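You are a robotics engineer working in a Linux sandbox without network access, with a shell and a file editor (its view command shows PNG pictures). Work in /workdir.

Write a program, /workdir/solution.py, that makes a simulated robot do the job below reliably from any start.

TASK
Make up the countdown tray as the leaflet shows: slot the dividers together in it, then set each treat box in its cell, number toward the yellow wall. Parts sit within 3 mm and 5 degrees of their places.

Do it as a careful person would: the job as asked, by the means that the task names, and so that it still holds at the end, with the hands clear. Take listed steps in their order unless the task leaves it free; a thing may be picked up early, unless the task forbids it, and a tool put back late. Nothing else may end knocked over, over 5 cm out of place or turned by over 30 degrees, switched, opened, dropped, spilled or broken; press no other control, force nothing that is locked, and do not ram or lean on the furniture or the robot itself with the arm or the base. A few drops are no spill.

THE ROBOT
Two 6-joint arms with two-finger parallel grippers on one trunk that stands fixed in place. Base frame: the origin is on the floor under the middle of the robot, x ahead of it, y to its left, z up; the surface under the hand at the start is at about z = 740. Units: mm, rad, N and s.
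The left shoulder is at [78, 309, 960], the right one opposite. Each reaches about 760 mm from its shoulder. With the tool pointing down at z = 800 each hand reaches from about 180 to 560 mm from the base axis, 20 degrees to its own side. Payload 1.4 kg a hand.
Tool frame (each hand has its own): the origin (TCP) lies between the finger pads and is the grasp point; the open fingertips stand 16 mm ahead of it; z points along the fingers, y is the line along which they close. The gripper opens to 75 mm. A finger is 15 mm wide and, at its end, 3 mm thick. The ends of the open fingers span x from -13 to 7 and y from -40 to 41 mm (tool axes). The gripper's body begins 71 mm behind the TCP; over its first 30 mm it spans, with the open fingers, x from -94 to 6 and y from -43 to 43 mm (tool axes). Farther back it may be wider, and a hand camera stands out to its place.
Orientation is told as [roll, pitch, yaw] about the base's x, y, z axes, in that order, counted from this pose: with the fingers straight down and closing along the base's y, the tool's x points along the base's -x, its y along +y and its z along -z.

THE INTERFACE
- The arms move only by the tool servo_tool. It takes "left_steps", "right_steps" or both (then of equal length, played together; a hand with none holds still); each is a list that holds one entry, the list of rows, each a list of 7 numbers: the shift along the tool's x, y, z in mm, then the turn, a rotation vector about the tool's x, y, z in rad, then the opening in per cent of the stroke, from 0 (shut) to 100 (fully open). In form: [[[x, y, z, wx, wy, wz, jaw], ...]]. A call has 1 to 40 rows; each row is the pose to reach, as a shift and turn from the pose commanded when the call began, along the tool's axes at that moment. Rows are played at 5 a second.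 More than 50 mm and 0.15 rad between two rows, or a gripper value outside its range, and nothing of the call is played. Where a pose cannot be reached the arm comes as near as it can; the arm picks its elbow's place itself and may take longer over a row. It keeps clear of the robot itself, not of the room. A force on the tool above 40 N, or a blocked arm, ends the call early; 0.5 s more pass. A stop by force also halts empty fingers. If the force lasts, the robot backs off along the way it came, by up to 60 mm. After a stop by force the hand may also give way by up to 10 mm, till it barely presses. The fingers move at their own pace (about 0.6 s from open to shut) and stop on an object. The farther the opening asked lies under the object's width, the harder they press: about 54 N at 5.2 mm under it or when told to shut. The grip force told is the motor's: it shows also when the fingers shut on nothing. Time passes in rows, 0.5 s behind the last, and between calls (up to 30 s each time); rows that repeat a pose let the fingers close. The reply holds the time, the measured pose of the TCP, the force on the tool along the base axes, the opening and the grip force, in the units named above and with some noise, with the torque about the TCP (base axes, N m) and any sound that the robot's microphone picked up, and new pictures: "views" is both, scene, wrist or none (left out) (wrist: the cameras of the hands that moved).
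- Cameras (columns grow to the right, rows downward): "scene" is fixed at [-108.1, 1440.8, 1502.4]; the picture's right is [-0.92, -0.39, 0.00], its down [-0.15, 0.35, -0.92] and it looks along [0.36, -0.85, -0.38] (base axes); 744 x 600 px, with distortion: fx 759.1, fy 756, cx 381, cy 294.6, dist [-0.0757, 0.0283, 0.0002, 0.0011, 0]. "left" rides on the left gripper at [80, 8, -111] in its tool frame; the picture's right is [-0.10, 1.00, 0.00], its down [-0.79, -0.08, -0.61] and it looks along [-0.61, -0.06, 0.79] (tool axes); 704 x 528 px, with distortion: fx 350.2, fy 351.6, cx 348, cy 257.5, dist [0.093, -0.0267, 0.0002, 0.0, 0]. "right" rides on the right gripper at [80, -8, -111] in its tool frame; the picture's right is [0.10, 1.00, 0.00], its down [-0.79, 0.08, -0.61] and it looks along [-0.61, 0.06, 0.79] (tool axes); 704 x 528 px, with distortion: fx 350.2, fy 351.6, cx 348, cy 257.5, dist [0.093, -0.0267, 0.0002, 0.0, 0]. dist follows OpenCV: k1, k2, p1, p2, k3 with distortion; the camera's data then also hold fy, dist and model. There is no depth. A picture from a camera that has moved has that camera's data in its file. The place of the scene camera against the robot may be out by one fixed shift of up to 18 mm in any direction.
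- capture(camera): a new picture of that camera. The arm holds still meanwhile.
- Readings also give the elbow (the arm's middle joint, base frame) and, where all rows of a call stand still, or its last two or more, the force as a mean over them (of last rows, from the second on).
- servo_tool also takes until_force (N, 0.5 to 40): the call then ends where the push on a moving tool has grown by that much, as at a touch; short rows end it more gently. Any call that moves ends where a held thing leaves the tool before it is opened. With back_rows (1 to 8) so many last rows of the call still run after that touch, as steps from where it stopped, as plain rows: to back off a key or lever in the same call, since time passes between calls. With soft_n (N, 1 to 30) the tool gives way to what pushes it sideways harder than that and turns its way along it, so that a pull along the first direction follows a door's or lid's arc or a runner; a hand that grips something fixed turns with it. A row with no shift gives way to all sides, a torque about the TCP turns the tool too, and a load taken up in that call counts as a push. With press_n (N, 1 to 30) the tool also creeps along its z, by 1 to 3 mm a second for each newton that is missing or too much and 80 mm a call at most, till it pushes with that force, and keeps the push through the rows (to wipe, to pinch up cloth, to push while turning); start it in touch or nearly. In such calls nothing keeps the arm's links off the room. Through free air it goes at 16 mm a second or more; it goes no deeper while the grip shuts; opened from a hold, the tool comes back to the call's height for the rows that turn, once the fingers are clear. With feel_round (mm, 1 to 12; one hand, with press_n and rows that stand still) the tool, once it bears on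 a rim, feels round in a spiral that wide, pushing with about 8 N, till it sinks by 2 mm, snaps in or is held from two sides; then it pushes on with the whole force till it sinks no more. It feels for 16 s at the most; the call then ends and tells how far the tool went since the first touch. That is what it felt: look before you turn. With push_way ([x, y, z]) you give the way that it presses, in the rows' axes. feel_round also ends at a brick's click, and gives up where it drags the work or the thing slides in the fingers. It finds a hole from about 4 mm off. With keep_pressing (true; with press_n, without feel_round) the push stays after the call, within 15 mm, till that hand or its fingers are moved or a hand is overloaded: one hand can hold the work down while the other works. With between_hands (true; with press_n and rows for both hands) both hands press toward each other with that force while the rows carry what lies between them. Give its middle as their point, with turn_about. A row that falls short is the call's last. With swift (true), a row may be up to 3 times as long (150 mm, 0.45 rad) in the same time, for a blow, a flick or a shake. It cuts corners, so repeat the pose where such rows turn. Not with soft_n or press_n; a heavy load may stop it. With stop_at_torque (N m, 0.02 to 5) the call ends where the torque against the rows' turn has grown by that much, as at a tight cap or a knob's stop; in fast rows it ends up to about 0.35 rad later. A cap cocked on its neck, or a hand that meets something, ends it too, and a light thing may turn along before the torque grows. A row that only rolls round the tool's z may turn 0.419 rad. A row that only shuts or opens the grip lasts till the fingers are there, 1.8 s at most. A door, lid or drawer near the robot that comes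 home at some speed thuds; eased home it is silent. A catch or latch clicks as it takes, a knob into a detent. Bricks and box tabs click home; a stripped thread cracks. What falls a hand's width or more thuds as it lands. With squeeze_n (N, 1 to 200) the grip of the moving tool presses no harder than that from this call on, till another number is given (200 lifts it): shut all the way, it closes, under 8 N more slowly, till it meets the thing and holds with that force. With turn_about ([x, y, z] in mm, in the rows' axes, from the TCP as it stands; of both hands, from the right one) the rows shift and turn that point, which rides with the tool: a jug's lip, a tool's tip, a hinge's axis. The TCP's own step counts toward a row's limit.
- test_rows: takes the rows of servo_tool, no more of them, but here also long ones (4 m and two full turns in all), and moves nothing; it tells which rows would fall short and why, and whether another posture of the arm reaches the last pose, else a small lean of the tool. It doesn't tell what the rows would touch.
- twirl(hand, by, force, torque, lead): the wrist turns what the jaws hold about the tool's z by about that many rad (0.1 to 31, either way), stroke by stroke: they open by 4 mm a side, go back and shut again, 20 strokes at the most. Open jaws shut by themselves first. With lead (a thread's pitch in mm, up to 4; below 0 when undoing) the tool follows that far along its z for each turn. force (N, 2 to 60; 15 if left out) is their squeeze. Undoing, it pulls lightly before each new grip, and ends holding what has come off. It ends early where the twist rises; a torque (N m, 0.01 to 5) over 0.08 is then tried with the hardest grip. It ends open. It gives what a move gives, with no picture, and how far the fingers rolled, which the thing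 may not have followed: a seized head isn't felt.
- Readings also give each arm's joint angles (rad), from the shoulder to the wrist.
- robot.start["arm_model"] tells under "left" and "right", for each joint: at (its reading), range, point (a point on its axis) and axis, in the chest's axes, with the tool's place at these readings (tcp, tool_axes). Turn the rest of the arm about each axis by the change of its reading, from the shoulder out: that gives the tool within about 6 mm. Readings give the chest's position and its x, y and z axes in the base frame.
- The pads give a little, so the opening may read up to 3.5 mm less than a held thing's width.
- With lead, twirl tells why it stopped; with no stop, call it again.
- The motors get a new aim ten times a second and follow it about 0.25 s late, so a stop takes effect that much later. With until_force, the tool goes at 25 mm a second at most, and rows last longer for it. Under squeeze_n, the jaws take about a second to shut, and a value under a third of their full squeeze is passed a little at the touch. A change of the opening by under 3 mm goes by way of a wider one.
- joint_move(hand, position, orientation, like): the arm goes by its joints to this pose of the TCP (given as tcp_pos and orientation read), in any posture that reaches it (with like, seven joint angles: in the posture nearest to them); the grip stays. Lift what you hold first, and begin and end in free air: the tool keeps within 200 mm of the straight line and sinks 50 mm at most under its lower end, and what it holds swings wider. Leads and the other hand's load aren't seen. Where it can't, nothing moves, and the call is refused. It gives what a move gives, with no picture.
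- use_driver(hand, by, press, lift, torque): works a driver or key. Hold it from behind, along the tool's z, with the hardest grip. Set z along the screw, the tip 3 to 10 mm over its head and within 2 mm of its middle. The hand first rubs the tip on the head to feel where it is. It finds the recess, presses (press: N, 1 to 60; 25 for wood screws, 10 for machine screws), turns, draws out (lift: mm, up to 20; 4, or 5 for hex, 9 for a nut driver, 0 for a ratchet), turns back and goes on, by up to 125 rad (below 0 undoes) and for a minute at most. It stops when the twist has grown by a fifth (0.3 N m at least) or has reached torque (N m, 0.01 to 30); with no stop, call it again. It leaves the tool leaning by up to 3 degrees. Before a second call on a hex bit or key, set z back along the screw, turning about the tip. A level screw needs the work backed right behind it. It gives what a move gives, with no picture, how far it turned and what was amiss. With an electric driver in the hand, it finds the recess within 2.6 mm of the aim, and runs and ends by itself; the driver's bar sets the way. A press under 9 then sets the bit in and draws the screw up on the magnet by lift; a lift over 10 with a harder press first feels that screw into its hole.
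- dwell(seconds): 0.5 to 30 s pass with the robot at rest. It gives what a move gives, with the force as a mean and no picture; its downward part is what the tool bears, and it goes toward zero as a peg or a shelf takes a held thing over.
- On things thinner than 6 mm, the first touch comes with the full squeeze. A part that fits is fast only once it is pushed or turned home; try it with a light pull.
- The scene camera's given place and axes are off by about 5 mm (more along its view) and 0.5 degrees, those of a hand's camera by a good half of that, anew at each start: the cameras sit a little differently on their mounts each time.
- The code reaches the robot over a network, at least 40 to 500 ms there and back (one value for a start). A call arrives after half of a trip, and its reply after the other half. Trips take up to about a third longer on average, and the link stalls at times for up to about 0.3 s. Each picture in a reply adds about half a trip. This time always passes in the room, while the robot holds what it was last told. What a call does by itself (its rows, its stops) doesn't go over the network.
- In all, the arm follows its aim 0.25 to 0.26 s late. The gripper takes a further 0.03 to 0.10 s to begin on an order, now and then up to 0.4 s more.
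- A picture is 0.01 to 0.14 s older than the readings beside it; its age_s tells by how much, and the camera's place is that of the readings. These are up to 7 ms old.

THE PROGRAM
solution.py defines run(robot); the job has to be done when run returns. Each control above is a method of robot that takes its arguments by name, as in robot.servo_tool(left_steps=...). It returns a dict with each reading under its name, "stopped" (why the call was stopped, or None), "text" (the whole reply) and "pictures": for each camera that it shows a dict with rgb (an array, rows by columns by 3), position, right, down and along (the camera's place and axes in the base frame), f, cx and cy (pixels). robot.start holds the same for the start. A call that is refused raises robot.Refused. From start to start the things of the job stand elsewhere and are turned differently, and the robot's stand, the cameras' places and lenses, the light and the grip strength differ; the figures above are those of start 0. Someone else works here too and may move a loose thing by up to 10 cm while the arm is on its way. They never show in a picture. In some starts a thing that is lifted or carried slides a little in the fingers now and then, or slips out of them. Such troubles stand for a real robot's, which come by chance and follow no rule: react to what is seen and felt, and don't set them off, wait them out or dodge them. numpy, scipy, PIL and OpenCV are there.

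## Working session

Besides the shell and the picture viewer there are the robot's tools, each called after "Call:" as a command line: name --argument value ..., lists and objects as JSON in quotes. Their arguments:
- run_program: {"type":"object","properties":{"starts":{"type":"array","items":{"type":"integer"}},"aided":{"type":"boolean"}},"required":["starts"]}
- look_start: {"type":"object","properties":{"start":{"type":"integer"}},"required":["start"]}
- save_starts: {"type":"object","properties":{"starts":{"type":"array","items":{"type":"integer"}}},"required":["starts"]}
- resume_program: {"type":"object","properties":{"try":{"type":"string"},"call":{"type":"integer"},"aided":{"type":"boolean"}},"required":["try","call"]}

Start 0 reads:
t: 0.0
left_tcp_pos: [281.2, 434.7, 964.8]
left_orientation: [0.012, -0.002, 0.002]
left_ft_force: [0.6, -0.5, -0.4]
left_wrist_torque: [0.02, -0.01, 0.0]
left_finger_gap: 75.0
left_finger_force: 0.0
left_joint angles: [-0.466, 0.091, 0.0, 1.791, 1.253, 1.581, -0.463]
left_elbow: [99.0, 319.9, 1222.9]
right_tcp_pos: [349.5, -186.8, 967.0]
right_orientation: [-0.002, -0.009, 0.0]
right_ft_force: [0.3, 0.0, -0.1]
right_wrist_torque: [-0.01, -0.02, 0.01]
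right_finger_gap: 75.0
right_finger_force: 0.0
right_joint angles: [0.33, 0.3, 0.0, 1.529, 1.304, 1.574, 0.33]
right_elbow: [152.8, -267.9, 1212.0]
chest position: [0.2, -0.1, 960.0]
chest axes: [[1.0, -0.0004, 0.0], [0.0004, 1.0, 0.0], [0.0, 0.0, 1.0]]
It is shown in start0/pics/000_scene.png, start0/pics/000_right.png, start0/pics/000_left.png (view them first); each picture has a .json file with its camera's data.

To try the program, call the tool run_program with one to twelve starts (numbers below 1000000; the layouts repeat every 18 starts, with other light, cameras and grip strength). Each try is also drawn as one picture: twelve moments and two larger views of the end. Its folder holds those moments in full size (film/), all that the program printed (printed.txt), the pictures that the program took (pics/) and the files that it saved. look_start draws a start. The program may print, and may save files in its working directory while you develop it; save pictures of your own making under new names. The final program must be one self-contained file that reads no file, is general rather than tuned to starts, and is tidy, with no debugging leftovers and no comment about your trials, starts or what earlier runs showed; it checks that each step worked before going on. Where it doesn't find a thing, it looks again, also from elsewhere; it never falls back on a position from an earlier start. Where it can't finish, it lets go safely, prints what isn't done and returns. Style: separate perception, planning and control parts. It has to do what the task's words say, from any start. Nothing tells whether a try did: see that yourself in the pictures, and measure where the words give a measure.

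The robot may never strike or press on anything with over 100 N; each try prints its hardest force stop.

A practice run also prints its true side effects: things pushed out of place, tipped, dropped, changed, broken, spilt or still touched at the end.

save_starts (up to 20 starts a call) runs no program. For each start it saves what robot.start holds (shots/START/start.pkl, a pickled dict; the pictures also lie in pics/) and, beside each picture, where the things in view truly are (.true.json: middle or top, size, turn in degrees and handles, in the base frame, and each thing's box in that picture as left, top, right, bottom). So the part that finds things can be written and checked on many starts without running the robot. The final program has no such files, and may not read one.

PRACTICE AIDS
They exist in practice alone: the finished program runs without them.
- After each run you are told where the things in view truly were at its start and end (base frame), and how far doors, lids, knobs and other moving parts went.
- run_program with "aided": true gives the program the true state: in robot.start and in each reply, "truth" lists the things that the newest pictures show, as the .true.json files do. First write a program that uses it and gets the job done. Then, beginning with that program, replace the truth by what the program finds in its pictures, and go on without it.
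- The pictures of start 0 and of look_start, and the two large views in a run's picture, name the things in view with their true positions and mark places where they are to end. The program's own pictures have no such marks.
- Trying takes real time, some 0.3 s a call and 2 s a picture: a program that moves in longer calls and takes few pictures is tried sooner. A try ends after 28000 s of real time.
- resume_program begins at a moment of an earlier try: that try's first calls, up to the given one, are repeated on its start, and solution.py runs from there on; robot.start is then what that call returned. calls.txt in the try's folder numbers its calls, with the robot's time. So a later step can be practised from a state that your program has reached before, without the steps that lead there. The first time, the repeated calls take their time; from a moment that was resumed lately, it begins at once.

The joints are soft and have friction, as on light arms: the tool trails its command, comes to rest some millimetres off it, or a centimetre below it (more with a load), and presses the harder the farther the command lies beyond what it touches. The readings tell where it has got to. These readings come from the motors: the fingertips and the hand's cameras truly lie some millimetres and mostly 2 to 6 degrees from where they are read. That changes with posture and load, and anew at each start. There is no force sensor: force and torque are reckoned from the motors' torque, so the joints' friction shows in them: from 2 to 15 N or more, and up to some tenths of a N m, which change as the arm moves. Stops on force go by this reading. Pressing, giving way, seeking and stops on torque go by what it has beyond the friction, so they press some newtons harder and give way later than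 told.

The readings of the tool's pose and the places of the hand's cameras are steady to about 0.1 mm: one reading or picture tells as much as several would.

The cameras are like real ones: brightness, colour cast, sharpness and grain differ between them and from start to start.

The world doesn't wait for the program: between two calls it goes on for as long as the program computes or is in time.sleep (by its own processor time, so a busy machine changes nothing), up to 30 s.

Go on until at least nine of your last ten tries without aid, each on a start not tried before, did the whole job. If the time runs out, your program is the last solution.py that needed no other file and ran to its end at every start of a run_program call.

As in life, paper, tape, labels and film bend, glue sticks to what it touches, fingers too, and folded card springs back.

```bash
cd /workdir; ls -laR . | head -50; cat start0/pics/*.json; nproc; free -g; python3 -c "import numpy, scipy, cv2, PIL; print(numpy.__version__, scipy.__version__, cv2.__version__, PIL.__version__)"; python3 --version
```

```text
.:
total 16
drwxr-xr-x  4 agent agent 4096 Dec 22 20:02 .
drwxr-xr-x 22 root  root  4096 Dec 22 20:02 ..
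drwxr-xr-x  2 agent agent 4096 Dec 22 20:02 pics
drwxr-xr-x  3 agent agent 4096 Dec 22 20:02 start0

./pics:
total 8
drwxr-xr-x 2 agent agent 4096 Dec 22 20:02 .
drwxr-xr-x 4 agent agent 4096 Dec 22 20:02 ..

./start0:
total 12
drwxr-xr-x 3 agent agent 4096 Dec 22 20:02 .
drwxr-xr-x 4 agent agent 4096 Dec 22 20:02 ..
drwxr-xr-x 2 agent agent 4096 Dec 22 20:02 pics

./start0/pics:
total 1576
drwxr-xr-x 2 agent agent   4096 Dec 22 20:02 .
drwxr-xr-x 3 agent agent   4096 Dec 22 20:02 ..
-rw-r--r-- 1 agent agent    270 Jan  1  1970 000_left.json
-rw-r--r-- 1 agent agent 491467 Jan  1  1970 000_left.png
-rw-r--r-- 1 agent agent    271 Jan  1  1970 000_right.json
-rw-r--r-- 1 agent agent 539054 Jan  1  1970 000_right.png
-rw-r--r-- 1 agent agent    275 Jan  1  1970 000_scene.json
-rw-r--r-- 1 agent agent 557699 Jan  1  1970 000_scene.png
{"position": [201.4, 442.0, 1077.1], "right": [0.0969, 0.9952, 0.0122], "down": [0.7861, -0.084, 0.6124], "along": [0.6105, -0.0498, -0.7905], "f": 350.2, "cx": 348.0, "cy": 257.5, "fy": 351.6, "dist": [0.093, -0.0267, 0.0002, 0.0, 0], "model": "radial", "age_s": 0.014}{"position": [268.0, -194.4, 1077.7], "right": [-0.0967, 0.9953, -0.0034], "down": [0.7818, 0.0781, 0.6186], "along": [0.616, 0.0571, -0.7857], "f": 350.2, "cx": 348.0, "cy": 257.5, "fy": 351.6, "dist": [0.093, -0.0267, 0.0002, 0.0, 0], "model": "radial", "age_s": 0.025}{"position": [-108.1, 1440.8, 1502.4], "right": [-0.922, -0.3872, 0.0], "down": [-0.1481, 0.3526, -0.924], "along": [0.3578, -0.8519, -0.3824], "f": 759.1, "cx": 381.0, "cy": 294.6, "fy": 756.0, "dist": [-0.0757, 0.0283, 0.0002, 0.0011, 0], "model": "radial", "age_s": 0.075}2
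               total        used        free      shared  buff/cache   available
Mem:               3           0           3           0           0           3
Swap:              0           0           0
2.3.5 1.16.1 4.12.0 12.3.0
Python 3.13.15
```

View /workdir/start0/pics/000_scene.png

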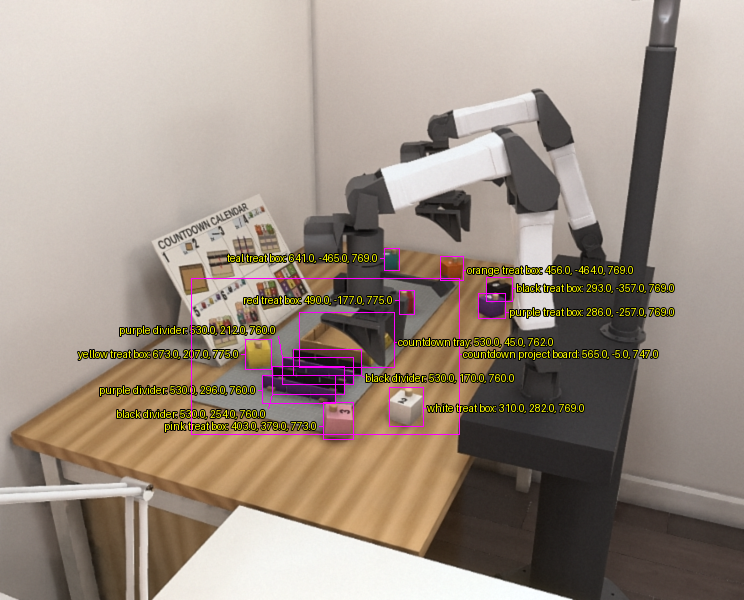

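View /workdir/start0/pics/000_right.png

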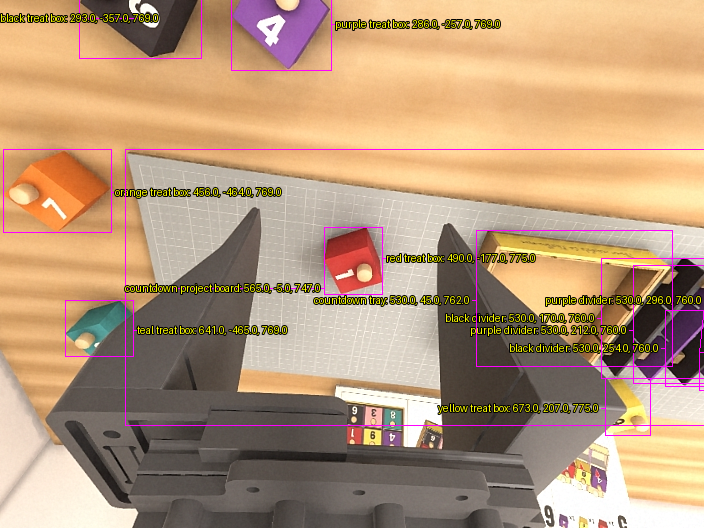

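View /workdir/start0/pics/000_left.png

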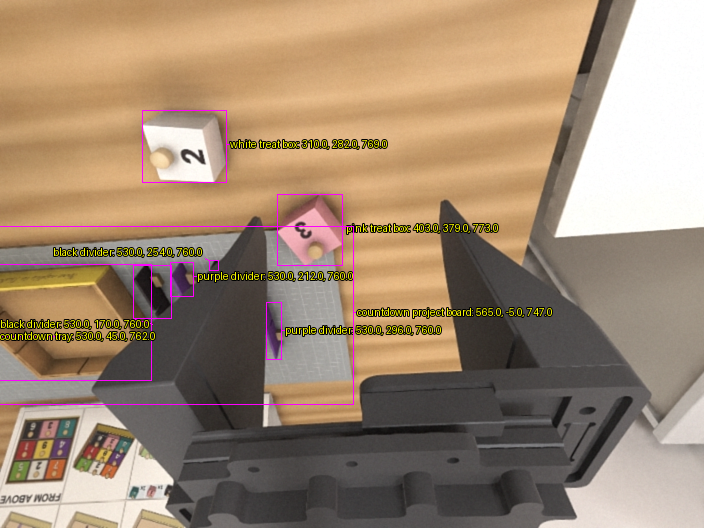

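Call:
save_starts --starts '[0,1,2,3,4,5,6,7,8,9,10,11,12,13,14,15,16,17]'

```text
shots/0: start.pkl, pics/000_scene.true.json, pics/000_right.true.json, pics/000_left.true.json
shots/1: start.pkl, pics/000_scene.true.json, pics/000_right.true.json, pics/000_left.true.json
shots/2: start.pkl, pics/000_scene.true.json, pics/000_right.true.json, pics/000_left.true.json
shots/3: start.pkl, pics/000_scene.true.json, pics/000_right.true.json, pics/000_left.true.json
shots/4: start.pkl, pics/000_scene.true.json, pics/000_right.true.json, pics/000_left.true.json
shots/5: start.pkl, pics/000_scene.true.json, pics/000_right.true.json, pics/000_left.true.json
shots/6: start.pkl, pics/000_scene.true.json, pics/000_right.true.json, pics/000_left.true.json
shots/7: start.pkl, pics/000_scene.true.json, pics/000_right.true.json, pics/000_left.true.json
shots/8: start.pkl, pics/000_scene.true.json, pics/000_right.true.json, pics/000_left.true.json
shots/9: start.pkl, pics/000_scene.true.json, pics/000_right.true.json, pics/000_left.true.json
shots/10: start.pkl, pics/000_scene.true.json, pics/000_right.true.json, pics/000_left.true.json
shots/11: start.pkl, pics/000_scene.true.json, pics/000_right.true.json, pics/000_left.true.json
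shots/12: start.pkl, pics/000_scene.true.json, pics/000_right.true.json, pics/000_left.true.json
shots/13: start.pkl, pics/000_scene.true.json, pics/000_right.true.json, pics/000_left.true.json
shots/14: start.pkl, pics/000_scene.true.json, pics/000_right.true.json, pics/000_left.true.json
shots/15: start.pkl, pics/000_scene.true.json, pics/000_right.true.json, pics/000_left.true.json
shots/16: start.pkl, pics/000_scene.true.json, pics/000_right.true.json, pics/000_left.true.json
shots/17: start.pkl, pics/000_scene.true.json, pics/000_right.true.json, pics/000_left.true.json
```

```bash
cd /workdir; ls -R shots/0; python3 -c "
import json
for c in ['scene','right','left']:
    print(c); d=json.load(open(f'shots/0/pics/000_{c}.true.json'))
    print(json.dumps(d)[:6000] if c=='scene' else len(d))
"; python3 -c "
import pickle
d=pickle.load(open('shots/0/start.pkl','rb'))
for k,v in d.items():
    if k=='pictures':
        for c,p in v.items(): print(c,{a:(b.shape if hasattr(b,'shape') else b) for a,b in p.items()})
    else: print(k,repr(v))
"
```

```text
shots/0:
pics
start.pkl

shots/0/pics:
000_left.json
000_left.png
000_left.true.json
000_right.json
000_right.png
000_right.true.json
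000_scene.json
000_scene.png
000_scene.true.json
scene
{"time_s": 0.0, "things": [{"name": "black divider", "centre": [530.0, 170.0, 760.0], "size": [161.0, 3.0, 28.0], "yaw": 0.0, "tilt": 0, "foot_top_z": [746.0, 774.0], "box": [293, 349, 361, 375]}, {"name": "purple divider", "centre": [530.0, 212.0, 760.0], "size": [161.0, 3.0, 28.0], "yaw": 0.0, "tilt": 0, "foot_top_z": [746.0, 774.0], "box": [282, 357, 353, 384]}, {"name": "black divider", "centre": [530.0, 254.0, 760.0], "size": [161.0, 3.0, 28.0], "yaw": 0.0, "tilt": 0, "foot_top_z": [746.0, 774.0], "box": [272, 366, 344, 394]}, {"name": "purple divider", "centre": [530.0, 296.0, 760.0], "size": [161.0, 3.0, 28.0], "yaw": 0.0, "tilt": 0, "foot_top_z": [746.0, 774.0], "box": [262, 375, 335, 403]}, {"name": "orange treat box", "centre": [456.0, -464.0, 769.0], "size": [47.0, 47.0, 58.0], "yaw": 135.0, "tilt": 0, "foot_top_z": [740.0, 797.0], "box": [440, 256, 463, 280]}, {"name": "white treat box", "centre": [310.0, 282.0, 769.0], "size": [47.0, 47.0, 58.0], "yaw": 172.0, "tilt": 0, "foot_top_z": [740.0, 797.0], "box": [389, 387, 423, 426]}, {"name": "purple treat box", "centre": [286.0, -257.0, 769.0], "size": [47.0, 47.0, 58.0], "yaw": 57.0, "tilt": 0, "foot_top_z": [740.0, 797.0], "box": [478, 293, 505, 318]}, {"name": "yellow treat box", "centre": [673.0, 207.0, 775.0], "size": [47.0, 47.0, 58.0], "yaw": 38.0, "tilt": 0, "foot_top_z": [746.0, 803.0], "box": [245, 339, 271, 369]}, {"name": "red treat box", "centre": [490.0, -177.0, 775.0], "size": [47.0, 47.0, 58.0], "yaw": 28.0, "tilt": 0, "foot_top_z": [746.0, 803.0], "box": [399, 290, 414, 314]}, {"name": "teal treat box", "centre": [641.0, -465.0, 769.0], "size": [47.0, 47.0, 58.0], "yaw": 117.0, "tilt": 0, "foot_top_z": [740.0, 797.0], "box": [384, 248, 399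, 270]}, {"name": "pink treat box", "centre": [403.0, 379.0, 773.0], "size": [47.0, 47.0, 58.0], "yaw": -62.0, "tilt": 9, "foot_top_z": [740.0, 807.0], "box": [323, 402, 353, 439]}, {"name": "black treat box", "centre": [293.0, -357.0, 769.0], "size": [47.0, 47.0, 58.0], "yaw": 148.0, "tilt": 0, "foot_top_z": [740.0, 797.0], "box": [486, 277, 512, 301]}, {"name": "countdown project board", "centre": [565.0, -5.0, 747.0], "size": [800.0, 300.0, 14.0], "yaw": -90.0, "tilt": 0, "foot_top_z": [740.0, 754.0], "box": [191, 278, 459, 434]}, {"name": "countdown tray", "centre": [530.0, 45.0, 762.0], "size": [169.0, 169.0, 32.0], "yaw": -90.0, "tilt": 0, "foot_top_z": [746.0, 778.0], "box": [299, 312, 394, 367]}]}
right
2
left
2
stopped None
text 't: 0.0\nleft_tcp_pos: [281.2, 434.7, 964.8]\nleft_orientation: [0.012, -0.002, 0.002]\nleft_ft_force: [0.6, -0.5, -0.4]\nleft_wrist_torque: [0.02, -0.01, 0.0]\nleft_finger_gap: 75.0\nleft_finger_force: 0.0\nleft_joint angles: [-0.466, 0.091, 0.0, 1.791, 1.253, 1.581, -0.463]\nleft_elbow: [99.0, 319.9, 1222.9]\nright_tcp_pos: [349.5, -186.8, 967.0]\nright_orientation: [-0.002, -0.009, 0.0]\nright_ft_force: [0.3, 0.0, -0.1]\nright_wrist_torque: [-0.01, -0.02, 0.01]\nright_finger_gap: 75.0\nright_finger_force: 0.0\nright_joint angles: [0.33, 0.3, 0.0, 1.529, 1.304, 1.574, 0.33]\nright_elbow: [152.8, -267.9, 1212.0]\nchest position: [0.2, -0.1, 960.0]\nchest axes: [[1.0, -0.0004, 0.0], [0.0004, 1.0, 0.0], [0.0, 0.0, 1.0]]'
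t 0.0
left_tcp_pos [281.2, 434.7, 964.8]
left_orientation [0.012, -0.002, 0.002]
left_ft_force [0.6, -0.5, -0.4]
left_wrist_torque [0.02, -0.01, 0.0]
left_finger_gap 75.0
left_finger_force 0.0
left_joint angles [-0.466, 0.091, 0.0, 1.791, 1.253, 1.581, -0.463]
left_elbow [99.0, 319.9, 1222.9]
right_tcp_pos [349.5, -186.8, 967.0]
right_orientation [-0.002, -0.009, 0.0]
right_ft_force [0.3, 0.0, -0.1]
right_wrist_torque [-0.01, -0.02, 0.01]
right_finger_gap 75.0
right_finger_force 0.0
right_joint angles [0.33, 0.3, 0.0, 1.529, 1.304, 1.574, 0.33]
right_elbow [152.8, -267.9, 1212.0]
chest position [0.2, -0.1, 960.0]
chest axes [[1.0, -0.0004, 0.0], [0.0004, 1.0, 0.0], [0.0, 0.0, 1.0]]
scene {'position': (3,), 'right': (3,), 'down': (3,), 'along': (3,), 'f': 759.1, 'cx': 381.0, 'cy': 294.6, 'fy': 756.0, 'dist': (5,), 'model': 'radial', 'age_s': 0.075, 'rgb': (600, 744, 3)}
right {'position': (3,), 'right': (3,), 'down': (3,), 'along': (3,), 'f': 350.2, 'cx': 348.0, 'cy': 257.5, 'fy': 351.6, 'dist': (5,), 'model': 'radial', 'age_s': 0.025, 'rgb': (528, 704, 3)}
left {'position': (3,), 'right': (3,), 'down': (3,), 'along': (3,), 'f': 350.2, 'cx': 348.0, 'cy': 257.5, 'fy': 351.6, 'dist': (5,), 'model': 'radial', 'age_s': 0.014, 'rgb': (528, 704, 3)}
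arm_model {'left': {'at': [-0.46513, 0.09058, 0.0, 1.79036, 1.2528, 1.58127, -0.46286], 'range': [[-2.58309, 3.01942], [-1.53589, 2.05949], [0.0, 0.0], [0.03491, 3.05433], [-1.53589, 1.53589], [0.03491, 3.10669], [-2.05949, 2.05949]], 'point': [[60.0, 300.0, -40.9], [77.9, 308.9, 0.0], [77.9, 308.9, 0.0], [99.2, 319.7, 262.9], [324.1, 432.5, 245.3], [359.9, 450.5, 171.6], [324.7, 433.3, 136.0]], 'axis': [[0.0, 0.0, -1.0], [-0.4486, 0.8937, 0.0], [0.0, 0.0, 0.0], [-0.4486, 0.8937, 0.0], [-0.4486, 0.8937, 0.0], [0.8937, 0.4486, 0.0078], [-0.0023, -0.0128, 0.9999]], 'slides': [False, False, False, False, False, False, False], 'tcp': [281.0, 434.9, 4.9], 'tool_axes': [[-1.0, -0.0023, -0.0023], [-0.0023, 0.9999, 0.0128], [0.0023, 0.0128, -0.9999]]}, 'right': {'at': [0.32987, 0.3002, 0.0, 1.52856, 1.30446, 1.57516, 0.32917], 'range': [[-2.58309, 3.01942], [-1.53589, 2.05949], [0.0, 0.0], [0.03491, 3.05433], [-1.53589, 1.53589], [0.03491, 3.10669], [-2.05949, 2.05949]], 'point': [[60.0, -300.0, -40.9], [78.9, -293.5, 0.0], [78.9, -293.5, 0.0], [152.8, -268.2, 252.2], [391.4, -186.5, 247.7], [429.3, -173.6, 174.0], [392.3, -186.4, 138.4]], 'axis': [[0.0, 0.0, 1.0], [-0.3239, 0.9461, 0.0], [0.0, 0.0, 0.0], [-0.3239, 0.9461, 0.0], [-0.3239, 0.9461, 0.0], [-0.9461, -0.3239, -0.0082], [0.0091, -0.0014, -1.0]], 'slides': [False, False, False, False, False, False, False], 'tcp': [349.5, -186.6, 7.0], 'tool_axes': [[-1.0, -0.0007, -0.0091], [-0.0007, 1.0, -0.0014], [0.0091, -0.0014, -1.0]]}}
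```

```bash
cd /workdir; cat > summ.py <<'E'
import json,pickle
for s in range(18):
    T={}
    for c in ['scene','right','left']:
        for t in json.load(open(f'shots/{s}/pics/000_{c}.true.json'))['things']:
            T[(t['name'],tuple(t['centre']))]=t
    d=pickle.load(open(f'shots/{s}/start.pkl','rb'))
    print('--- start',s, d['left_tcp_pos'], d['right_tcp_pos'], d['pictures']['scene']['position'], d['chest position'])
    for t in T.values():
        print('   ',t['name'],t['centre'],t['size'],t['yaw'],t['tilt'],t['foot_top_z'], {k:v for k,v in t.items() if k not in('name','centre','size','yaw','tilt','foot_top_z','box')} or '')
E
python3 summ.py
```

```text
--- start 0 [281.2, 434.7, 964.8] [349.5, -186.8, 967.0] [-108.1 1440.8 1502.4] [0.2, -0.1, 960.0]
    black divider [530.0, 170.0, 760.0] [161.0, 3.0, 28.0] 0.0 0 [746.0, 774.0] 
    purple divider [530.0, 212.0, 760.0] [161.0, 3.0, 28.0] 0.0 0 [746.0, 774.0] 
    black divider [530.0, 254.0, 760.0] [161.0, 3.0, 28.0] 0.0 0 [746.0, 774.0] 
    purple divider [530.0, 296.0, 760.0] [161.0, 3.0, 28.0] 0.0 0 [746.0, 774.0] 
    orange treat box [456.0, -464.0, 769.0] [47.0, 47.0, 58.0] 135.0 0 [740.0, 797.0] 
    white treat box [310.0, 282.0, 769.0] [47.0, 47.0, 58.0] 172.0 0 [740.0, 797.0] 
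    purple treat box [286.0, -257.0, 769.0] [47.0, 47.0, 58.0] 57.0 0 [740.0, 797.0] 
    yellow treat box [673.0, 207.0, 775.0] [47.0, 47.0, 58.0] 38.0 0 [746.0, 803.0] 
    red treat box [490.0, -177.0, 775.0] [47.0, 47.0, 58.0] 28.0 0 [746.0, 803.0] 
    teal treat box [641.0, -465.0, 769.0] [47.0, 47.0, 58.0] 117.0 0 [740.0, 797.0] 
    pink treat box [403.0, 379.0, 773.0] [47.0, 47.0, 58.0] -62.0 9 [740.0, 807.0] 
    black treat box [293.0, -357.0, 769.0] [47.0, 47.0, 58.0] 148.0 0 [740.0, 797.0] 
    countdown project board [565.0, -5.0, 747.0] [800.0, 300.0, 14.0] -90.0 0 [740.0, 754.0] 
    countdown tray [530.0, 45.0, 762.0] [169.0, 169.0, 32.0] -90.0 0 [746.0, 778.0] 
--- start 1 [301.5, 395.1, 964.8] [353.2, -343.8, 966.6] [-1075.6  1340.2  1619.2] [-0.1, 0.0, 960.0]
    black divider [480.0, -30.0, 760.0] [161.0, 3.0, 28.0] 0.0 0 [746.0, 774.0] 
    purple divider [480.0, 12.0, 760.0] [161.0, 3.0, 28.0] 0.0 0 [746.0, 774.0] 
    black divider [480.0, 54.0, 760.0] [161.0, 3.0, 28.0] 0.0 0 [746.0, 774.0] 
    purple divider [480.0, 96.0, 760.0] [161.0, 3.0, 28.0] 0.0 0 [746.0, 774.0] 
    orange treat box [299.0, -249.0, 769.0] [47.0, 47.0, 58.0] 120.0 0 [740.0, 797.0] 
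    white treat box [406.0, 285.0, 769.0] [47.0, 47.0, 58.0] 62.0 0 [740.0, 797.0] 
    green treat box [630.0, -237.0, 775.0] [47.0, 47.0, 58.0] 11.0 0 [746.0, 803.0] 
    purple treat box [509.0, -681.0, 769.0] [47.0, 47.0, 58.0] -111.0 0 [740.0, 797.0] 
    yellow treat box [646.0, 156.0, 775.0] [47.0, 47.0, 58.0] -3.0 0 [746.0, 803.0] 
    red treat box [529.0, -321.0, 775.0] [47.0, 47.0, 58.0] -104.0 0 [746.0, 803.0] 
    teal treat box [467.0, -479.0, 775.0] [47.0, 47.0, 58.0] 35.0 0 [746.0, 803.0] 
    pink treat box [351.0, 174.0, 773.0] [47.0, 47.0, 58.0] 94.0 11 [740.0, 805.0] 
    black treat box [627.0, -367.0, 775.0] [47.0, 47.0, 58.0] -35.0 0 [746.0, 803.0] 
    countdown project board [515.0, -205.0, 747.0] [800.0, 300.0, 14.0] -90.0 0 [740.0, 754.0] 
    countdown tray [480.0, -155.0, 762.0] [169.0, 169.0, 32.0] -90.0 0 [746.0, 778.0] 
--- start 2 [283.2, 433.3, 965.2] [319.9, -230.9, 995.6] [ 202.4 1193.5 1204. ] [-0.0, -0.0, 960.0]
    black divider [530.0, 120.0, 760.0] [161.0, 3.0, 28.0] 0.0 0 [746.0, 774.0] 
    purple divider [530.0, 162.0, 760.0] [161.0, 3.0, 28.0] 0.0 0 [746.0, 774.0] 
    black divider [530.0, 204.0, 760.0] [161.0, 3.0, 28.0] 0.0 0 [746.0, 774.0] 
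    purple divider [530.0, 246.0, 760.0] [161.0, 3.0, 28.0] 0.0 0 [746.0, 774.0] 
    orange treat box [578.0, -521.0, 769.0] [47.0, 47.0, 58.0] -162.0 0 [740.0, 797.0] 
    white treat box [500.0, 422.0, 769.0] [47.0, 47.0, 58.0] 77.0 0 [740.0, 797.0] 
    green treat box [462.0, -233.0, 775.0] [47.0, 47.0, 58.0] 153.0 0 [746.0, 803.0] 
    purple treat box [688.0, -425.0, 775.0] [47.0, 47.0, 58.0] 76.0 0 [746.0, 803.0] 
    yellow treat box [404.0, 365.0, 772.0] [47.0, 47.0, 58.0] 40.0 9 [740.0, 804.0] 
    red treat box [661.0, -244.0, 775.0] [47.0, 47.0, 58.0] -32.0 0 [746.0, 803.0] 
    teal treat box [542.0, -148.0, 775.0] [47.0, 47.0, 58.0] -57.0 0 [746.0, 803.0] 
    pink treat box [676.0, 370.0, 772.0] [47.0, 47.0, 58.0] 84.0 9 [740.0, 804.0] 
    black treat box [461.0, -335.0, 775.0] [47.0, 47.0, 58.0] -30.0 0 [746.0, 803.0] 
    countdown tray [530.0, -5.0, 762.0] [169.0, 169.0, 32.0] -90.0 0 [746.0, 778.0] 
    countdown project board [565.0, -55.0, 747.0] [800.0, 300.0, 14.0] -90.0 0 [740.0, 754.0] 
--- start 3 [295.1, 410.1, 964.4] [290.6, -266.5, 990.0] [-341.1  936.7 1369.1] [0.1, -0.0, 960.0]
    black divider [480.0, 70.0, 760.0] [161.0, 3.0, 28.0] 0.0 0 [746.0, 774.0] 
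    purple divider [480.0, 112.0, 760.0] [161.0, 3.0, 28.0] 0.0 0 [746.0, 774.0] 
    black divider [480.0, 154.0, 760.0] [161.0, 3.0, 28.0] 0.0 0 [746.0, 774.0] 
    purple divider [480.0, 196.0, 760.0] [161.0, 3.0, 28.0] 0.0 0 [746.0, 774.0] 
    orange treat box [473.0, -559.0, 769.0] [47.0, 47.0, 58.0] -165.0 0 [740.0, 797.0] 
    white treat box [500.0, 288.0, 775.0] [47.0, 47.0, 58.0] -54.0 0 [746.0, 803.0] 
    green treat box [603.0, -315.0, 775.0] [47.0, 47.0, 58.0] -45.0 0 [746.0, 803.0] 
    purple treat box [371.0, -252.0, 775.0] [47.0, 47.0, 58.0] -115.0 0 [746.0, 803.0] 
    yellow treat box [281.0, 211.0, 769.0] [47.0, 47.0, 58.0] 165.0 0 [740.0, 797.0] 
    red treat box [333.0, -460.0, 772.0] [47.0, 47.0, 58.0] -47.0 6 [740.0, 804.0] 
    teal treat box [636.0, -555.0, 769.0] [47.0, 47.0, 58.0] -85.0 0 [740.0, 797.0] 
    pink treat box [631.0, 166.0, 775.0] [47.0, 47.0, 58.0] -7.0 0 [746.0, 803.0] 
    black treat box [644.0, -187.0, 775.0] [47.0, 47.0, 58.0] -76.0 0 [746.0, 803.0] 
    countdown tray [480.0, -55.0, 762.0] [169.0, 169.0, 32.0] -90.0 0 [746.0, 778.0] 
    countdown project board [515.0, -105.0, 747.0] [800.0, 300.0, 14.0] -90.0 0 [740.0, 754.0] 
--- start 4 [281.6, 431.7, 997.9] [320.5, -230.4, 1003.6] [-604.3 1761.4 1567.6] [-0.2, -0.2, 960.0]
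    black divider [480.0, 70.0, 760.0] [161.0, 3.0, 28.0] 0.0 0 [746.0, 774.0] 
    purple divider [480.0, 112.0, 760.0] [161.0, 3.0, 28.0] 0.0 0 [746.0, 774.0] 
    black divider [480.0, 154.0, 760.0] [161.0, 3.0, 28.0] 0.0 0 [746.0, 774.0] 
    purple divider [480.0, 196.0, 760.0] [161.0, 3.0, 28.0] 0.0 0 [746.0, 774.0] 
    orange treat box [405.0, -586.0, 769.0] [47.0, 47.0, 58.0] 38.0 0 [740.0, 797.0] 
    white treat box [435.0, 388.0, 769.0] [47.0, 47.0, 58.0] 163.0 0 [740.0, 797.0] 
    green treat box [640.0, -188.0, 775.0] [47.0, 47.0, 58.0] -12.0 0 [746.0, 803.0] 
    purple treat box [551.0, -471.0, 775.0] [47.0, 47.0, 58.0] -69.0 0 [746.0, 803.0] 
    yellow treat box [250.0, 193.0, 769.0] [47.0, 47.0, 58.0] -157.0 0 [740.0, 797.0] 
    red treat box [501.0, -195.0, 775.0] [47.0, 47.0, 58.0] -62.0 0 [746.0, 803.0] 
    teal treat box [549.0, -353.0, 775.0] [47.0, 47.0, 58.0] -43.0 0 [746.0, 803.0] 
    pink treat box [661.0, 284.0, 775.0] [47.0, 47.0, 58.0] -170.0 0 [746.0, 803.0] 
    black treat box [299.0, -234.0, 769.0] [47.0, 47.0, 58.0] 70.0 0 [740.0, 797.0] 
    countdown tray [480.0, -55.0, 762.0] [169.0, 169.0, 32.0] -90.0 0 [746.0, 778.0] 
    countdown project board [515.0, -105.0, 747.0] [800.0, 300.0, 14.0] -90.0 0 [740.0, 754.0] 
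--- start 5 [235.5, 490.2, 965.9] [284.2, -430.5, 964.9] [ 287.1 1006.4 1146.7] [-0.1, 0.2, 959.9]
    black divider [530.0, 270.0, 760.0] [161.0, 3.0, 28.0] 0.0 0 [746.0, 774.0] 
    purple divider [530.0, 312.0, 760.0] [161.0, 3.0, 28.0] 0.0 0 [746.0, 774.0] 
    black divider [530.0, 354.0, 760.0] [161.0, 3.0, 28.0] 0.0 0 [746.0, 774.0] 
    purple divider [530.0, 396.0, 760.0] [161.0, 3.0, 28.0] 0.0 0 [746.0, 774.0] 
    orange treat box [540.0, -62.0, 775.0] [47.0, 47.0, 58.0] -10.0 0 [746.0, 803.0] 
    white treat box [531.0, 554.0, 769.0] [47.0, 47.0, 58.0] -116.0 0 [740.0, 797.0] 
    green treat box [441.0, -357.0, 769.0] [47.0, 47.0, 58.0] -136.0 0 [740.0, 797.0] 
    purple treat box [563.0, -171.0, 775.0] [47.0, 47.0, 58.0] 7.0 0 [746.0, 803.0] 
    yellow treat box [447.0, 508.0, 773.0] [47.0, 47.0, 58.0] -137.0 9 [740.0, 807.0] 
    red treat box [477.0, 15.0, 775.0] [47.0, 47.0, 58.0] -6.0 0 [746.0, 803.0] 
    teal treat box [709.0, -214.0, 775.0] [47.0, 47.0, 58.0] -56.0 0 [746.0, 803.0] 
    pink treat box [666.0, 206.0, 775.0] [47.0, 47.0, 58.0] -80.0 0 [746.0, 803.0] 
    black treat box [638.0, 5.0, 775.0] [47.0, 47.0, 58.0] 76.0 0 [746.0, 803.0] 
--- start 6 [237.1, 494.3, 993.2] [259.6, -82.0, 1009.4] [ 274.4 1050.1 1265.1] [-0.1, -0.0, 960.0]
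    black divider [530.0, 320.0, 760.0] [161.0, 3.0, 28.0] 0.0 0 [746.0, 774.0] 
    purple divider [530.0, 362.0, 760.0] [161.0, 3.0, 28.0] 0.0 0 [746.0, 774.0] 
    black divider [530.0, 404.0, 760.0] [161.0, 3.0, 28.0] 0.0 0 [746.0, 774.0] 
    purple divider [530.0, 446.0, 760.0] [161.0, 3.0, 28.0] 0.0 0 [746.0, 774.0] 
    orange treat box [533.0, -83.0, 775.0] [47.0, 47.0, 58.0] 0.0 0 [746.0, 803.0] 
    white treat box [624.0, 635.0, 769.0] [47.0, 47.0, 58.0] -9.0 0 [740.0, 797.0] 
    green treat box [515.0, -279.0, 772.0] [47.0, 47.0, 58.0] 90.0 8 [740.0, 803.0] 
    purple treat box [537.0, -172.0, 775.0] [47.0, 47.0, 58.0] -113.0 0 [746.0, 803.0] 
    yellow treat box [327.0, 260.0, 769.0] [47.0, 47.0, 58.0] 138.0 0 [740.0, 797.0] 
    red treat box [532.0, 5.0, 775.0] [47.0, 47.0, 58.0] -156.0 0 [746.0, 803.0] 
    teal treat box [427.0, -237.0, 775.0] [47.0, 47.0, 58.0] -124.0 0 [746.0, 803.0] 
    pink treat box [446.0, 588.0, 769.0] [47.0, 47.0, 58.0] 20.0 0 [740.0, 797.0] 
    black treat box [699.0, -176.0, 775.0] [47.0, 47.0, 58.0] 107.0 0 [746.0, 803.0] 
--- start 7 [257.6, 471.5, 966.3] [265.5, -454.2, 1018.7] [-383.1 1561.8 1233.2] [0.2, 0.1, 960.0]
    black divider [530.0, 220.0, 760.0] [161.0, 3.0, 28.0] 0.0 0 [746.0, 774.0] 
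    purple divider [530.0, 262.0, 760.0] [161.0, 3.0, 28.0] 0.0 0 [746.0, 774.0] 
    black divider [530.0, 304.0, 760.0] [161.0, 3.0, 28.0] 0.0 0 [746.0, 774.0] 
    purple divider [530.0, 346.0, 760.0] [161.0, 3.0, 28.0] 0.0 0 [746.0, 774.0] 
    orange treat box [531.0, -420.0, 769.0] [47.0, 47.0, 58.0] -43.0 0 [740.0, 797.0] 
    white treat box [714.0, 451.0, 774.0] [47.0, 47.0, 58.0] 146.0 12 [740.0, 809.0] 
    green treat box [334.0, -223.0, 769.0] [47.0, 47.0, 58.0] 66.0 0 [740.0, 797.0] 
    purple treat box [721.0, -284.0, 774.0] [47.0, 47.0, 58.0] -51.0 11 [740.0, 809.0] 
    yellow treat box [721.0, 315.0, 774.0] [47.0, 47.0, 58.0] 147.0 11 [740.0, 809.0] 
    red treat box [692.0, -34.0, 775.0] [47.0, 47.0, 58.0] 60.0 0 [746.0, 803.0] 
    teal treat box [593.0, -138.0, 775.0] [47.0, 47.0, 58.0] -18.0 0 [746.0, 803.0] 
    pink treat box [592.0, 497.0, 769.0] [47.0, 47.0, 58.0] 108.0 0 [740.0, 797.0] 
    black treat box [405.0, -316.0, 773.0] [47.0, 47.0, 58.0] -17.0 11 [740.0, 807.0] 
--- start 8 [291.4, 415.1, 964.6] [341.8, -256.9, 966.7] [  71.  1164.3 1179.5] [-0.1, -0.0, 960.1]
    black divider [530.0, 120.0, 760.0] [161.0, 3.0, 28.0] 0.0 0 [746.0, 774.0] 
    purple divider [530.0, 162.0, 760.0] [161.0, 3.0, 28.0] 0.0 0 [746.0, 774.0] 
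    black divider [530.0, 204.0, 760.0] [161.0, 3.0, 28.0] 0.0 0 [746.0, 774.0] 
    purple divider [530.0, 246.0, 760.0] [161.0, 3.0, 28.0] 0.0 0 [746.0, 774.0] 
    orange treat box [417.0, -352.0, 775.0] [47.0, 47.0, 58.0] 85.0 0 [746.0, 803.0] 
    white treat box [303.0, 222.0, 769.0] [47.0, 47.0, 58.0] 175.0 0 [740.0, 797.0] 
    green treat box [677.0, -370.0, 775.0] [47.0, 47.0, 58.0] 149.0 0 [746.0, 803.0] 
    purple treat box [516.0, -165.0, 775.0] [47.0, 47.0, 58.0] -5.0 0 [746.0, 803.0] 
    yellow treat box [670.0, 311.0, 775.0] [47.0, 47.0, 58.0] -32.0 0 [746.0, 803.0] 
    red treat box [401.0, -233.0, 773.0] [47.0, 47.0, 58.0] 38.0 9 [740.0, 806.0] 
    pink treat box [657.0, 152.0, 775.0] [47.0, 47.0, 58.0] 136.0 0 [746.0, 803.0] 
    black treat box [430.0, -436.0, 775.0] [47.0, 47.0, 58.0] 110.0 0 [746.0, 803.0] 
    countdown project board [565.0, -55.0, 747.0] [800.0, 300.0, 14.0] -90.0 0 [740.0, 754.0] 
    countdown tray [530.0, -5.0, 762.0] [169.0, 169.0, 32.0] -90.0 0 [746.0, 778.0] 
--- start 9 [282.7, 429.3, 964.4] [354.1, -244.6, 966.8] [ 278.1   93.9 1805.5] [-0.2, 0.1, 960.1]
    black divider [530.0, 120.0, 760.0] [161.0, 3.0, 28.0] 0.0 0 [746.0, 774.0] 
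    purple divider [530.0, 162.0, 760.0] [161.0, 3.0, 28.0] 0.0 0 [746.0, 774.0] 
    black divider [530.0, 204.0, 760.0] [161.0, 3.0, 28.0] 0.0 0 [746.0, 774.0] 
    purple divider [530.0, 246.0, 760.0] [161.0, 3.0, 28.0] 0.0 0 [746.0, 774.0] 
    orange treat box [354.0, -251.0, 769.0] [47.0, 47.0, 58.0] 54.0 0 [740.0, 797.0] 
    white treat box [677.0, 216.0, 775.0] [47.0, 47.0, 58.0] -108.0 0 [746.0, 803.0] 
    green treat box [511.0, -321.0, 775.0] [47.0, 47.0, 58.0] -109.0 0 [746.0, 803.0] 
    purple treat box [453.0, -394.0, 775.0] [47.0, 47.0, 58.0] -96.0 0 [746.0, 803.0] 
    yellow treat box [512.0, 393.0, 769.0] [47.0, 47.0, 58.0] 158.0 0 [740.0, 797.0] 
    red treat box [481.0, -227.0, 775.0] [47.0, 47.0, 58.0] 100.0 0 [746.0, 803.0] 
    teal treat box [556.0, -155.0, 775.0] [47.0, 47.0, 58.0] 170.0 0 [746.0, 803.0] 
    pink treat box [400.0, 158.0, 773.0] [47.0, 47.0, 58.0] 167.0 9 [740.0, 806.0] 
    black treat box [671.0, -302.0, 775.0] [47.0, 47.0, 58.0] -139.0 0 [746.0, 803.0] 
    countdown project board [565.0, -55.0, 747.0] [800.0, 300.0, 14.0] -90.0 0 [740.0, 754.0] 
    countdown tray [530.0, -5.0, 762.0] [169.0, 169.0, 32.0] -90.0 0 [746.0, 778.0] 
--- start 10 [286.4, 427.7, 965.6] [327.0, -220.3, 1000.3] [-332.3  899.6 1415.4] [0.0, -0.1, 960.2]
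    black divider [480.0, 120.0, 760.0] [161.0, 3.0, 28.0] 0.0 0 [746.0, 774.0] 
    purple divider [480.0, 162.0, 760.0] [161.0, 3.0, 28.0] 0.0 0 [746.0, 774.0] 
    black divider [480.0, 204.0, 760.0] [161.0, 3.0, 28.0] 0.0 0 [746.0, 774.0] 
    purple divider [480.0, 246.0, 760.0] [161.0, 3.0, 28.0] 0.0 0 [746.0, 774.0] 
    orange treat box [571.0, -208.0, 775.0] [47.0, 47.0, 58.0] -94.0 0 [746.0, 803.0] 
    white treat box [552.0, 320.0, 775.0] [47.0, 47.0, 58.0] 171.0 0 [746.0, 803.0] 
    green treat box [634.0, -116.0, 775.0] [47.0, 47.0, 58.0] 63.0 0 [746.0, 803.0] 
    purple treat box [389.0, -235.0, 775.0] [47.0, 47.0, 58.0] 109.0 0 [746.0, 803.0] 
    yellow treat box [640.0, 174.0, 775.0] [47.0, 47.0, 58.0] 89.0 0 [746.0, 803.0] 
    teal treat box [446.0, -525.0, 769.0] [47.0, 47.0, 58.0] 17.0 0 [740.0, 797.0] 
    pink treat box [489.0, 445.0, 769.0] [47.0, 47.0, 58.0] 122.0 0 [740.0, 797.0] 
    black treat box [250.0, -335.0, 769.0] [47.0, 47.0, 58.0] 85.0 0 [740.0, 797.0] 
    countdown project board [515.0, -55.0, 747.0] [800.0, 300.0, 14.0] -90.0 0 [740.0, 754.0] 
    countdown tray [480.0, -5.0, 762.0] [169.0, 169.0, 32.0] -90.0 0 [746.0, 778.0] 
--- start 11 [286.5, 428.3, 965.4] [336.3, -264.4, 967.5] [-650.1 1141.6 1418.4] [0.0, 0.0, 960.1]
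    black divider [530.0, 120.0, 760.0] [161.0, 3.0, 28.0] 0.0 0 [746.0, 774.0] 
    purple divider [530.0, 162.0, 760.0] [161.0, 3.0, 28.0] 0.0 0 [746.0, 774.0] 
    black divider [530.0, 204.0, 760.0] [161.0, 3.0, 28.0] 0.0 0 [746.0, 774.0] 
    purple divider [530.0, 246.0, 760.0] [161.0, 3.0, 28.0] 0.0 0 [746.0, 774.0] 
    orange treat box [338.0, -234.0, 769.0] [47.0, 47.0, 58.0] -146.0 0 [740.0, 797.0] 
    white treat box [472.0, 420.0, 769.0] [47.0, 47.0, 58.0] 127.0 0 [740.0, 797.0] 
    green treat box [499.0, -234.0, 775.0] [47.0, 47.0, 58.0] 169.0 0 [746.0, 803.0] 
    purple treat box [616.0, -446.0, 775.0] [47.0, 47.0, 58.0] 155.0 0 [746.0, 803.0] 
    yellow treat box [473.0, 289.0, 775.0] [47.0, 47.0, 58.0] 163.0 0 [746.0, 803.0] 
    red treat box [707.0, -205.0, 775.0] [47.0, 47.0, 58.0] -91.0 0 [746.0, 803.0] 
    teal treat box [668.0, -349.0, 775.0] [47.0, 47.0, 58.0] 37.0 0 [746.0, 803.0] 
    pink treat box [671.0, 318.0, 775.0] [47.0, 47.0, 58.0] 21.0 0 [746.0, 803.0] 
    black treat box [333.0, -447.0, 769.0] [47.0, 47.0, 58.0] -100.0 0 [740.0, 797.0] 
    countdown project board [565.0, -55.0, 747.0] [800.0, 300.0, 14.0] -90.0 0 [740.0, 754.0] 
    countdown tray [530.0, -5.0, 762.0] [169.0, 169.0, 32.0] -90.0 0 [746.0, 778.0] 
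--- start 12 [259.2, 465.9, 965.5] [302.2, -140.8, 966.6] [ -96.4  687.  1286.6] [-0.1, -0.0, 960.0]
    black divider [480.0, 170.0, 760.0] [161.0, 3.0, 28.0] 0.0 0 [746.0, 774.0] 
    purple divider [480.0, 212.0, 760.0] [161.0, 3.0, 28.0] 0.0 0 [746.0, 774.0] 
    black divider [480.0, 254.0, 760.0] [161.0, 3.0, 28.0] 0.0 0 [746.0, 774.0] 
    purple divider [480.0, 296.0, 760.0] [161.0, 3.0, 28.0] 0.0 0 [746.0, 774.0] 
    orange treat box [564.0, -394.0, 775.0] [47.0, 47.0, 58.0] 5.0 0 [746.0, 803.0] 
    white treat box [610.0, 419.0, 772.0] [47.0, 47.0, 58.0] -134.0 7 [740.0, 804.0] 
    green treat box [633.0, -14.0, 775.0] [47.0, 47.0, 58.0] -101.0 0 [746.0, 803.0] 
    purple treat box [232.0, -221.0, 769.0] [47.0, 47.0, 58.0] -65.0 0 [740.0, 797.0] 
    yellow treat box [344.0, 252.0, 772.0] [47.0, 47.0, 58.0] -174.0 9 [740.0, 804.0] 
    red treat box [441.0, -231.0, 775.0] [47.0, 47.0, 58.0] 123.0 0 [746.0, 803.0] 
    teal treat box [476.0, -87.0, 775.0] [47.0, 47.0, 58.0] -110.0 0 [746.0, 803.0] 
    pink treat box [375.0, 359.0, 775.0] [47.0, 47.0, 58.0] -8.0 0 [746.0, 803.0] 
    black treat box [532.0, -207.0, 775.0] [47.0, 47.0, 58.0] -85.0 0 [746.0, 803.0] 
    countdown tray [480.0, 45.0, 762.0] [169.0, 169.0, 32.0] -90.0 0 [746.0, 778.0] 
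    countdown project board [515.0, -5.0, 747.0] [800.0, 300.0, 14.0] -90.0 0 [740.0, 754.0] 
--- start 13 [276.8, 446.7, 965.9] [289.4, -165.5, 997.6] [-584.  1829.9 1383.6] [0.1, -0.0, 959.9]
    black divider [530.0, 170.0, 760.0] [161.0, 3.0, 28.0] 0.0 0 [746.0, 774.0] 
    purple divider [530.0, 212.0, 760.0] [161.0, 3.0, 28.0] 0.0 0 [746.0, 774.0] 
    black divider [530.0, 254.0, 760.0] [161.0, 3.0, 28.0] 0.0 0 [746.0, 774.0] 
    purple divider [530.0, 296.0, 760.0] [161.0, 3.0, 28.0] 0.0 0 [746.0, 774.0] 
    orange treat box [560.0, -94.0, 775.0] [47.0, 47.0, 58.0] 26.0 0 [746.0, 803.0] 
    white treat box [668.0, 62.0, 775.0] [47.0, 47.0, 58.0] -104.0 0 [746.0, 803.0] 
    green treat box [471.0, -372.0, 775.0] [47.0, 47.0, 58.0] 127.0 0 [746.0, 803.0] 
    purple treat box [391.0, -383.0, 772.0] [47.0, 47.0, 58.0] -25.0 7 [740.0, 804.0] 
    yellow treat box [688.0, 282.0, 775.0] [47.0, 47.0, 58.0] 156.0 0 [746.0, 803.0] 
    red treat box [434.0, -236.0, 775.0] [47.0, 47.0, 58.0] -85.0 0 [746.0, 803.0] 
    teal treat box [522.0, -209.0, 775.0] [47.0, 47.0, 58.0] 105.0 0 [746.0, 803.0] 
    pink treat box [432.0, 354.0, 775.0] [47.0, 47.0, 58.0] -113.0 0 [746.0, 803.0] 
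    black treat box [694.0, -172.0, 775.0] [47.0, 47.0, 58.0] 137.0 0 [746.0, 803.0] 
    countdown tray [530.0, 45.0, 762.0] [169.0, 169.0, 32.0] -90.0 0 [746.0, 778.0] 
    countdown project board [565.0, -5.0, 747.0] [800.0, 300.0, 14.0] -90.0 0 [740.0, 754.0] 
--- start 14 [291.1, 415.0, 985.6] [311.2, -241.5, 966.7] [ -50.8  741.4 1140.7] [-0.2, -0.1, 960.2]
    black divider [480.0, 70.0, 760.0] [161.0, 3.0, 28.0] 0.0 0 [746.0, 774.0] 
    purple divider [480.0, 112.0, 760.0] [161.0, 3.0, 28.0] 0.0 0 [746.0, 774.0] 
    black divider [480.0, 154.0, 760.0] [161.0, 3.0, 28.0] 0.0 0 [746.0, 774.0] 
    purple divider [480.0, 196.0, 760.0] [161.0, 3.0, 28.0] 0.0 0 [746.0, 774.0] 
    orange treat box [488.0, -255.0, 775.0] [47.0, 47.0, 58.0] -174.0 0 [746.0, 803.0] 
    white treat box [252.0, 259.0, 769.0] [47.0, 47.0, 58.0] -34.0 0 [740.0, 797.0] 
    green treat box [298.0, -237.0, 769.0] [47.0, 47.0, 58.0] 159.0 0 [740.0, 797.0] 
    purple treat box [607.0, -241.0, 775.0] [47.0, 47.0, 58.0] -22.0 0 [746.0, 803.0] 
    yellow treat box [353.0, 173.0, 773.0] [47.0, 47.0, 58.0] -90.0 12 [740.0, 806.0] 
    red treat box [570.0, -335.0, 775.0] [47.0, 47.0, 58.0] 114.0 0 [746.0, 803.0] 
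    teal treat box [299.0, -412.0, 769.0] [47.0, 47.0, 58.0] -76.0 0 [740.0, 797.0] 
    pink treat box [615.0, 127.0, 775.0] [47.0, 47.0, 58.0] 55.0 0 [746.0, 803.0] 
    black treat box [409.0, -237.0, 775.0] [47.0, 47.0, 58.0] -179.0 0 [746.0, 803.0] 
    countdown tray [480.0, -55.0, 762.0] [169.0, 169.0, 32.0] -90.0 0 [746.0, 778.0] 
    countdown project board [515.0, -105.0, 747.0] [800.0, 300.0, 14.0] -90.0 0 [740.0, 754.0] 
--- start 15 [277.1, 440.8, 998.6] [244.3, -481.5, 965.6] [  94.6  935.9 1102.3] [-0.1, 0.1, 960.1]
    black divider [480.0, 220.0, 760.0] [161.0, 3.0, 28.0] 0.0 0 [746.0, 774.0] 
    purple divider [480.0, 262.0, 760.0] [161.0, 3.0, 28.0] 0.0 0 [746.0, 774.0] 
    black divider [480.0, 304.0, 760.0] [161.0, 3.0, 28.0] 0.0 0 [746.0, 774.0] 
    purple divider [480.0, 346.0, 760.0] [161.0, 3.0, 28.0] 0.0 0 [746.0, 774.0] 
    orange treat box [639.0, -297.0, 775.0] [47.0, 47.0, 58.0] -173.0 0 [746.0, 803.0] 
    white treat box [336.0, 155.0, 772.0] [47.0, 47.0, 58.0] -14.0 8 [740.0, 803.0] 
    green treat box [463.0, -195.0, 775.0] [47.0, 47.0, 58.0] -47.0 0 [746.0, 803.0] 
    purple treat box [373.0, -376.0, 772.0] [47.0, 47.0, 58.0] -90.0 9 [740.0, 804.0] 
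    yellow treat box [507.0, 518.0, 769.0] [47.0, 47.0, 58.0] 61.0 0 [740.0, 797.0] 
    red treat box [585.0, -427.0, 769.0] [47.0, 47.0, 58.0] 102.0 0 [740.0, 797.0] 
    teal treat box [547.0, -127.0, 775.0] [47.0, 47.0, 58.0] 66.0 0 [746.0, 803.0] 
    pink treat box [641.0, 139.0, 775.0] [47.0, 47.0, 58.0] 0.0 0 [746.0, 803.0] 
    black treat box [437.0, -334.0, 775.0] [47.0, 47.0, 58.0] -102.0 0 [746.0, 803.0] 
--- start 16 [245.0, 482.5, 988.1] [276.7, -440.3, 1015.4] [ 207.3  958.6 1140.2] [-0.1, 0.0, 959.9]
    black divider [530.0, 220.0, 760.0] [161.0, 3.0, 28.0] 0.0 0 [746.0, 774.0] 
    purple divider [530.0, 262.0, 760.0] [161.0, 3.0, 28.0] 0.0 0 [746.0, 774.0] 
    black divider [530.0, 304.0, 760.0] [161.0, 3.0, 28.0] 0.0 0 [746.0, 774.0] 
    purple divider [530.0, 346.0, 760.0] [161.0, 3.0, 28.0] 0.0 0 [746.0, 774.0] 
    orange treat box [487.0, -127.0, 775.0] [47.0, 47.0, 58.0] 36.0 0 [746.0, 803.0] 
    white treat box [656.0, 332.0, 775.0] [47.0, 47.0, 58.0] -166.0 0 [746.0, 803.0] 
    green treat box [502.0, -34.0, 775.0] [47.0, 47.0, 58.0] 179.0 0 [746.0, 803.0] 
    purple treat box [613.0, -264.0, 775.0] [47.0, 47.0, 58.0] 12.0 0 [746.0, 803.0] 
    yellow treat box [422.0, 428.0, 775.0] [47.0, 47.0, 58.0] -23.0 0 [746.0, 803.0] 
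    red treat box [702.0, -28.0, 775.0] [47.0, 47.0, 58.0] 76.0 0 [746.0, 803.0] 
    teal treat box [609.0, -111.0, 775.0] [47.0, 47.0, 58.0] -43.0 0 [746.0, 803.0] 
    pink treat box [581.0, 513.0, 769.0] [47.0, 47.0, 58.0] -49.0 0 [740.0, 797.0] 
    black treat box [451.0, -271.0, 775.0] [47.0, 47.0, 58.0] -134.0 0 [746.0, 803.0] 
--- start 17 [292.6, 414.7, 966.1] [340.4, -199.8, 967.1] [-1151.4  2281.8  1421.6] [-0.2, 0.0, 959.9]
    black divider [480.0, 170.0, 760.0] [161.0, 3.0, 28.0] 0.0 0 [746.0, 774.0] 
    purple divider [480.0, 212.0, 760.0] [161.0, 3.0, 28.0] 0.0 0 [746.0, 774.0] 
    black divider [480.0, 254.0, 760.0] [161.0, 3.0, 28.0] 0.0 0 [746.0, 774.0] 
    purple divider [480.0, 296.0, 760.0] [161.0, 3.0, 28.0] 0.0 0 [746.0, 774.0] 
    orange treat box [614.0, -24.0, 775.0] [47.0, 47.0, 58.0] -123.0 0 [746.0, 803.0] 
    white treat box [370.0, 469.0, 769.0] [47.0, 47.0, 58.0] -130.0 0 [740.0, 797.0] 
    green treat box [639.0, -333.0, 775.0] [47.0, 47.0, 58.0] 76.0 0 [746.0, 803.0] 
    purple treat box [380.0, -220.0, 775.0] [47.0, 47.0, 58.0] 161.0 0 [746.0, 803.0] 
    yellow treat box [651.0, 369.0, 775.0] [47.0, 47.0, 58.0] -151.0 0 [746.0, 803.0] 
    red treat box [520.0, -451.0, 769.0] [47.0, 47.0, 58.0] 59.0 0 [740.0, 797.0] 
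    teal treat box [397.0, -319.0, 775.0] [47.0, 47.0, 58.0] -78.0 0 [746.0, 803.0] 
    pink treat box [560.0, 487.0, 769.0] [47.0, 47.0, 58.0] -132.0 0 [740.0, 797.0] 
    black treat box [687.0, -464.0, 769.0] [47.0, 47.0, 58.0] 123.0 0 [740.0, 797.0] 
    countdown project board [515.0, -5.0, 747.0] [800.0, 300.0, 14.0] -90.0 0 [740.0, 754.0] 
    countdown tray [480.0, 45.0, 762.0] [169.0, 169.0, 32.0] -90.0 0 [746.0, 778.0] 
```

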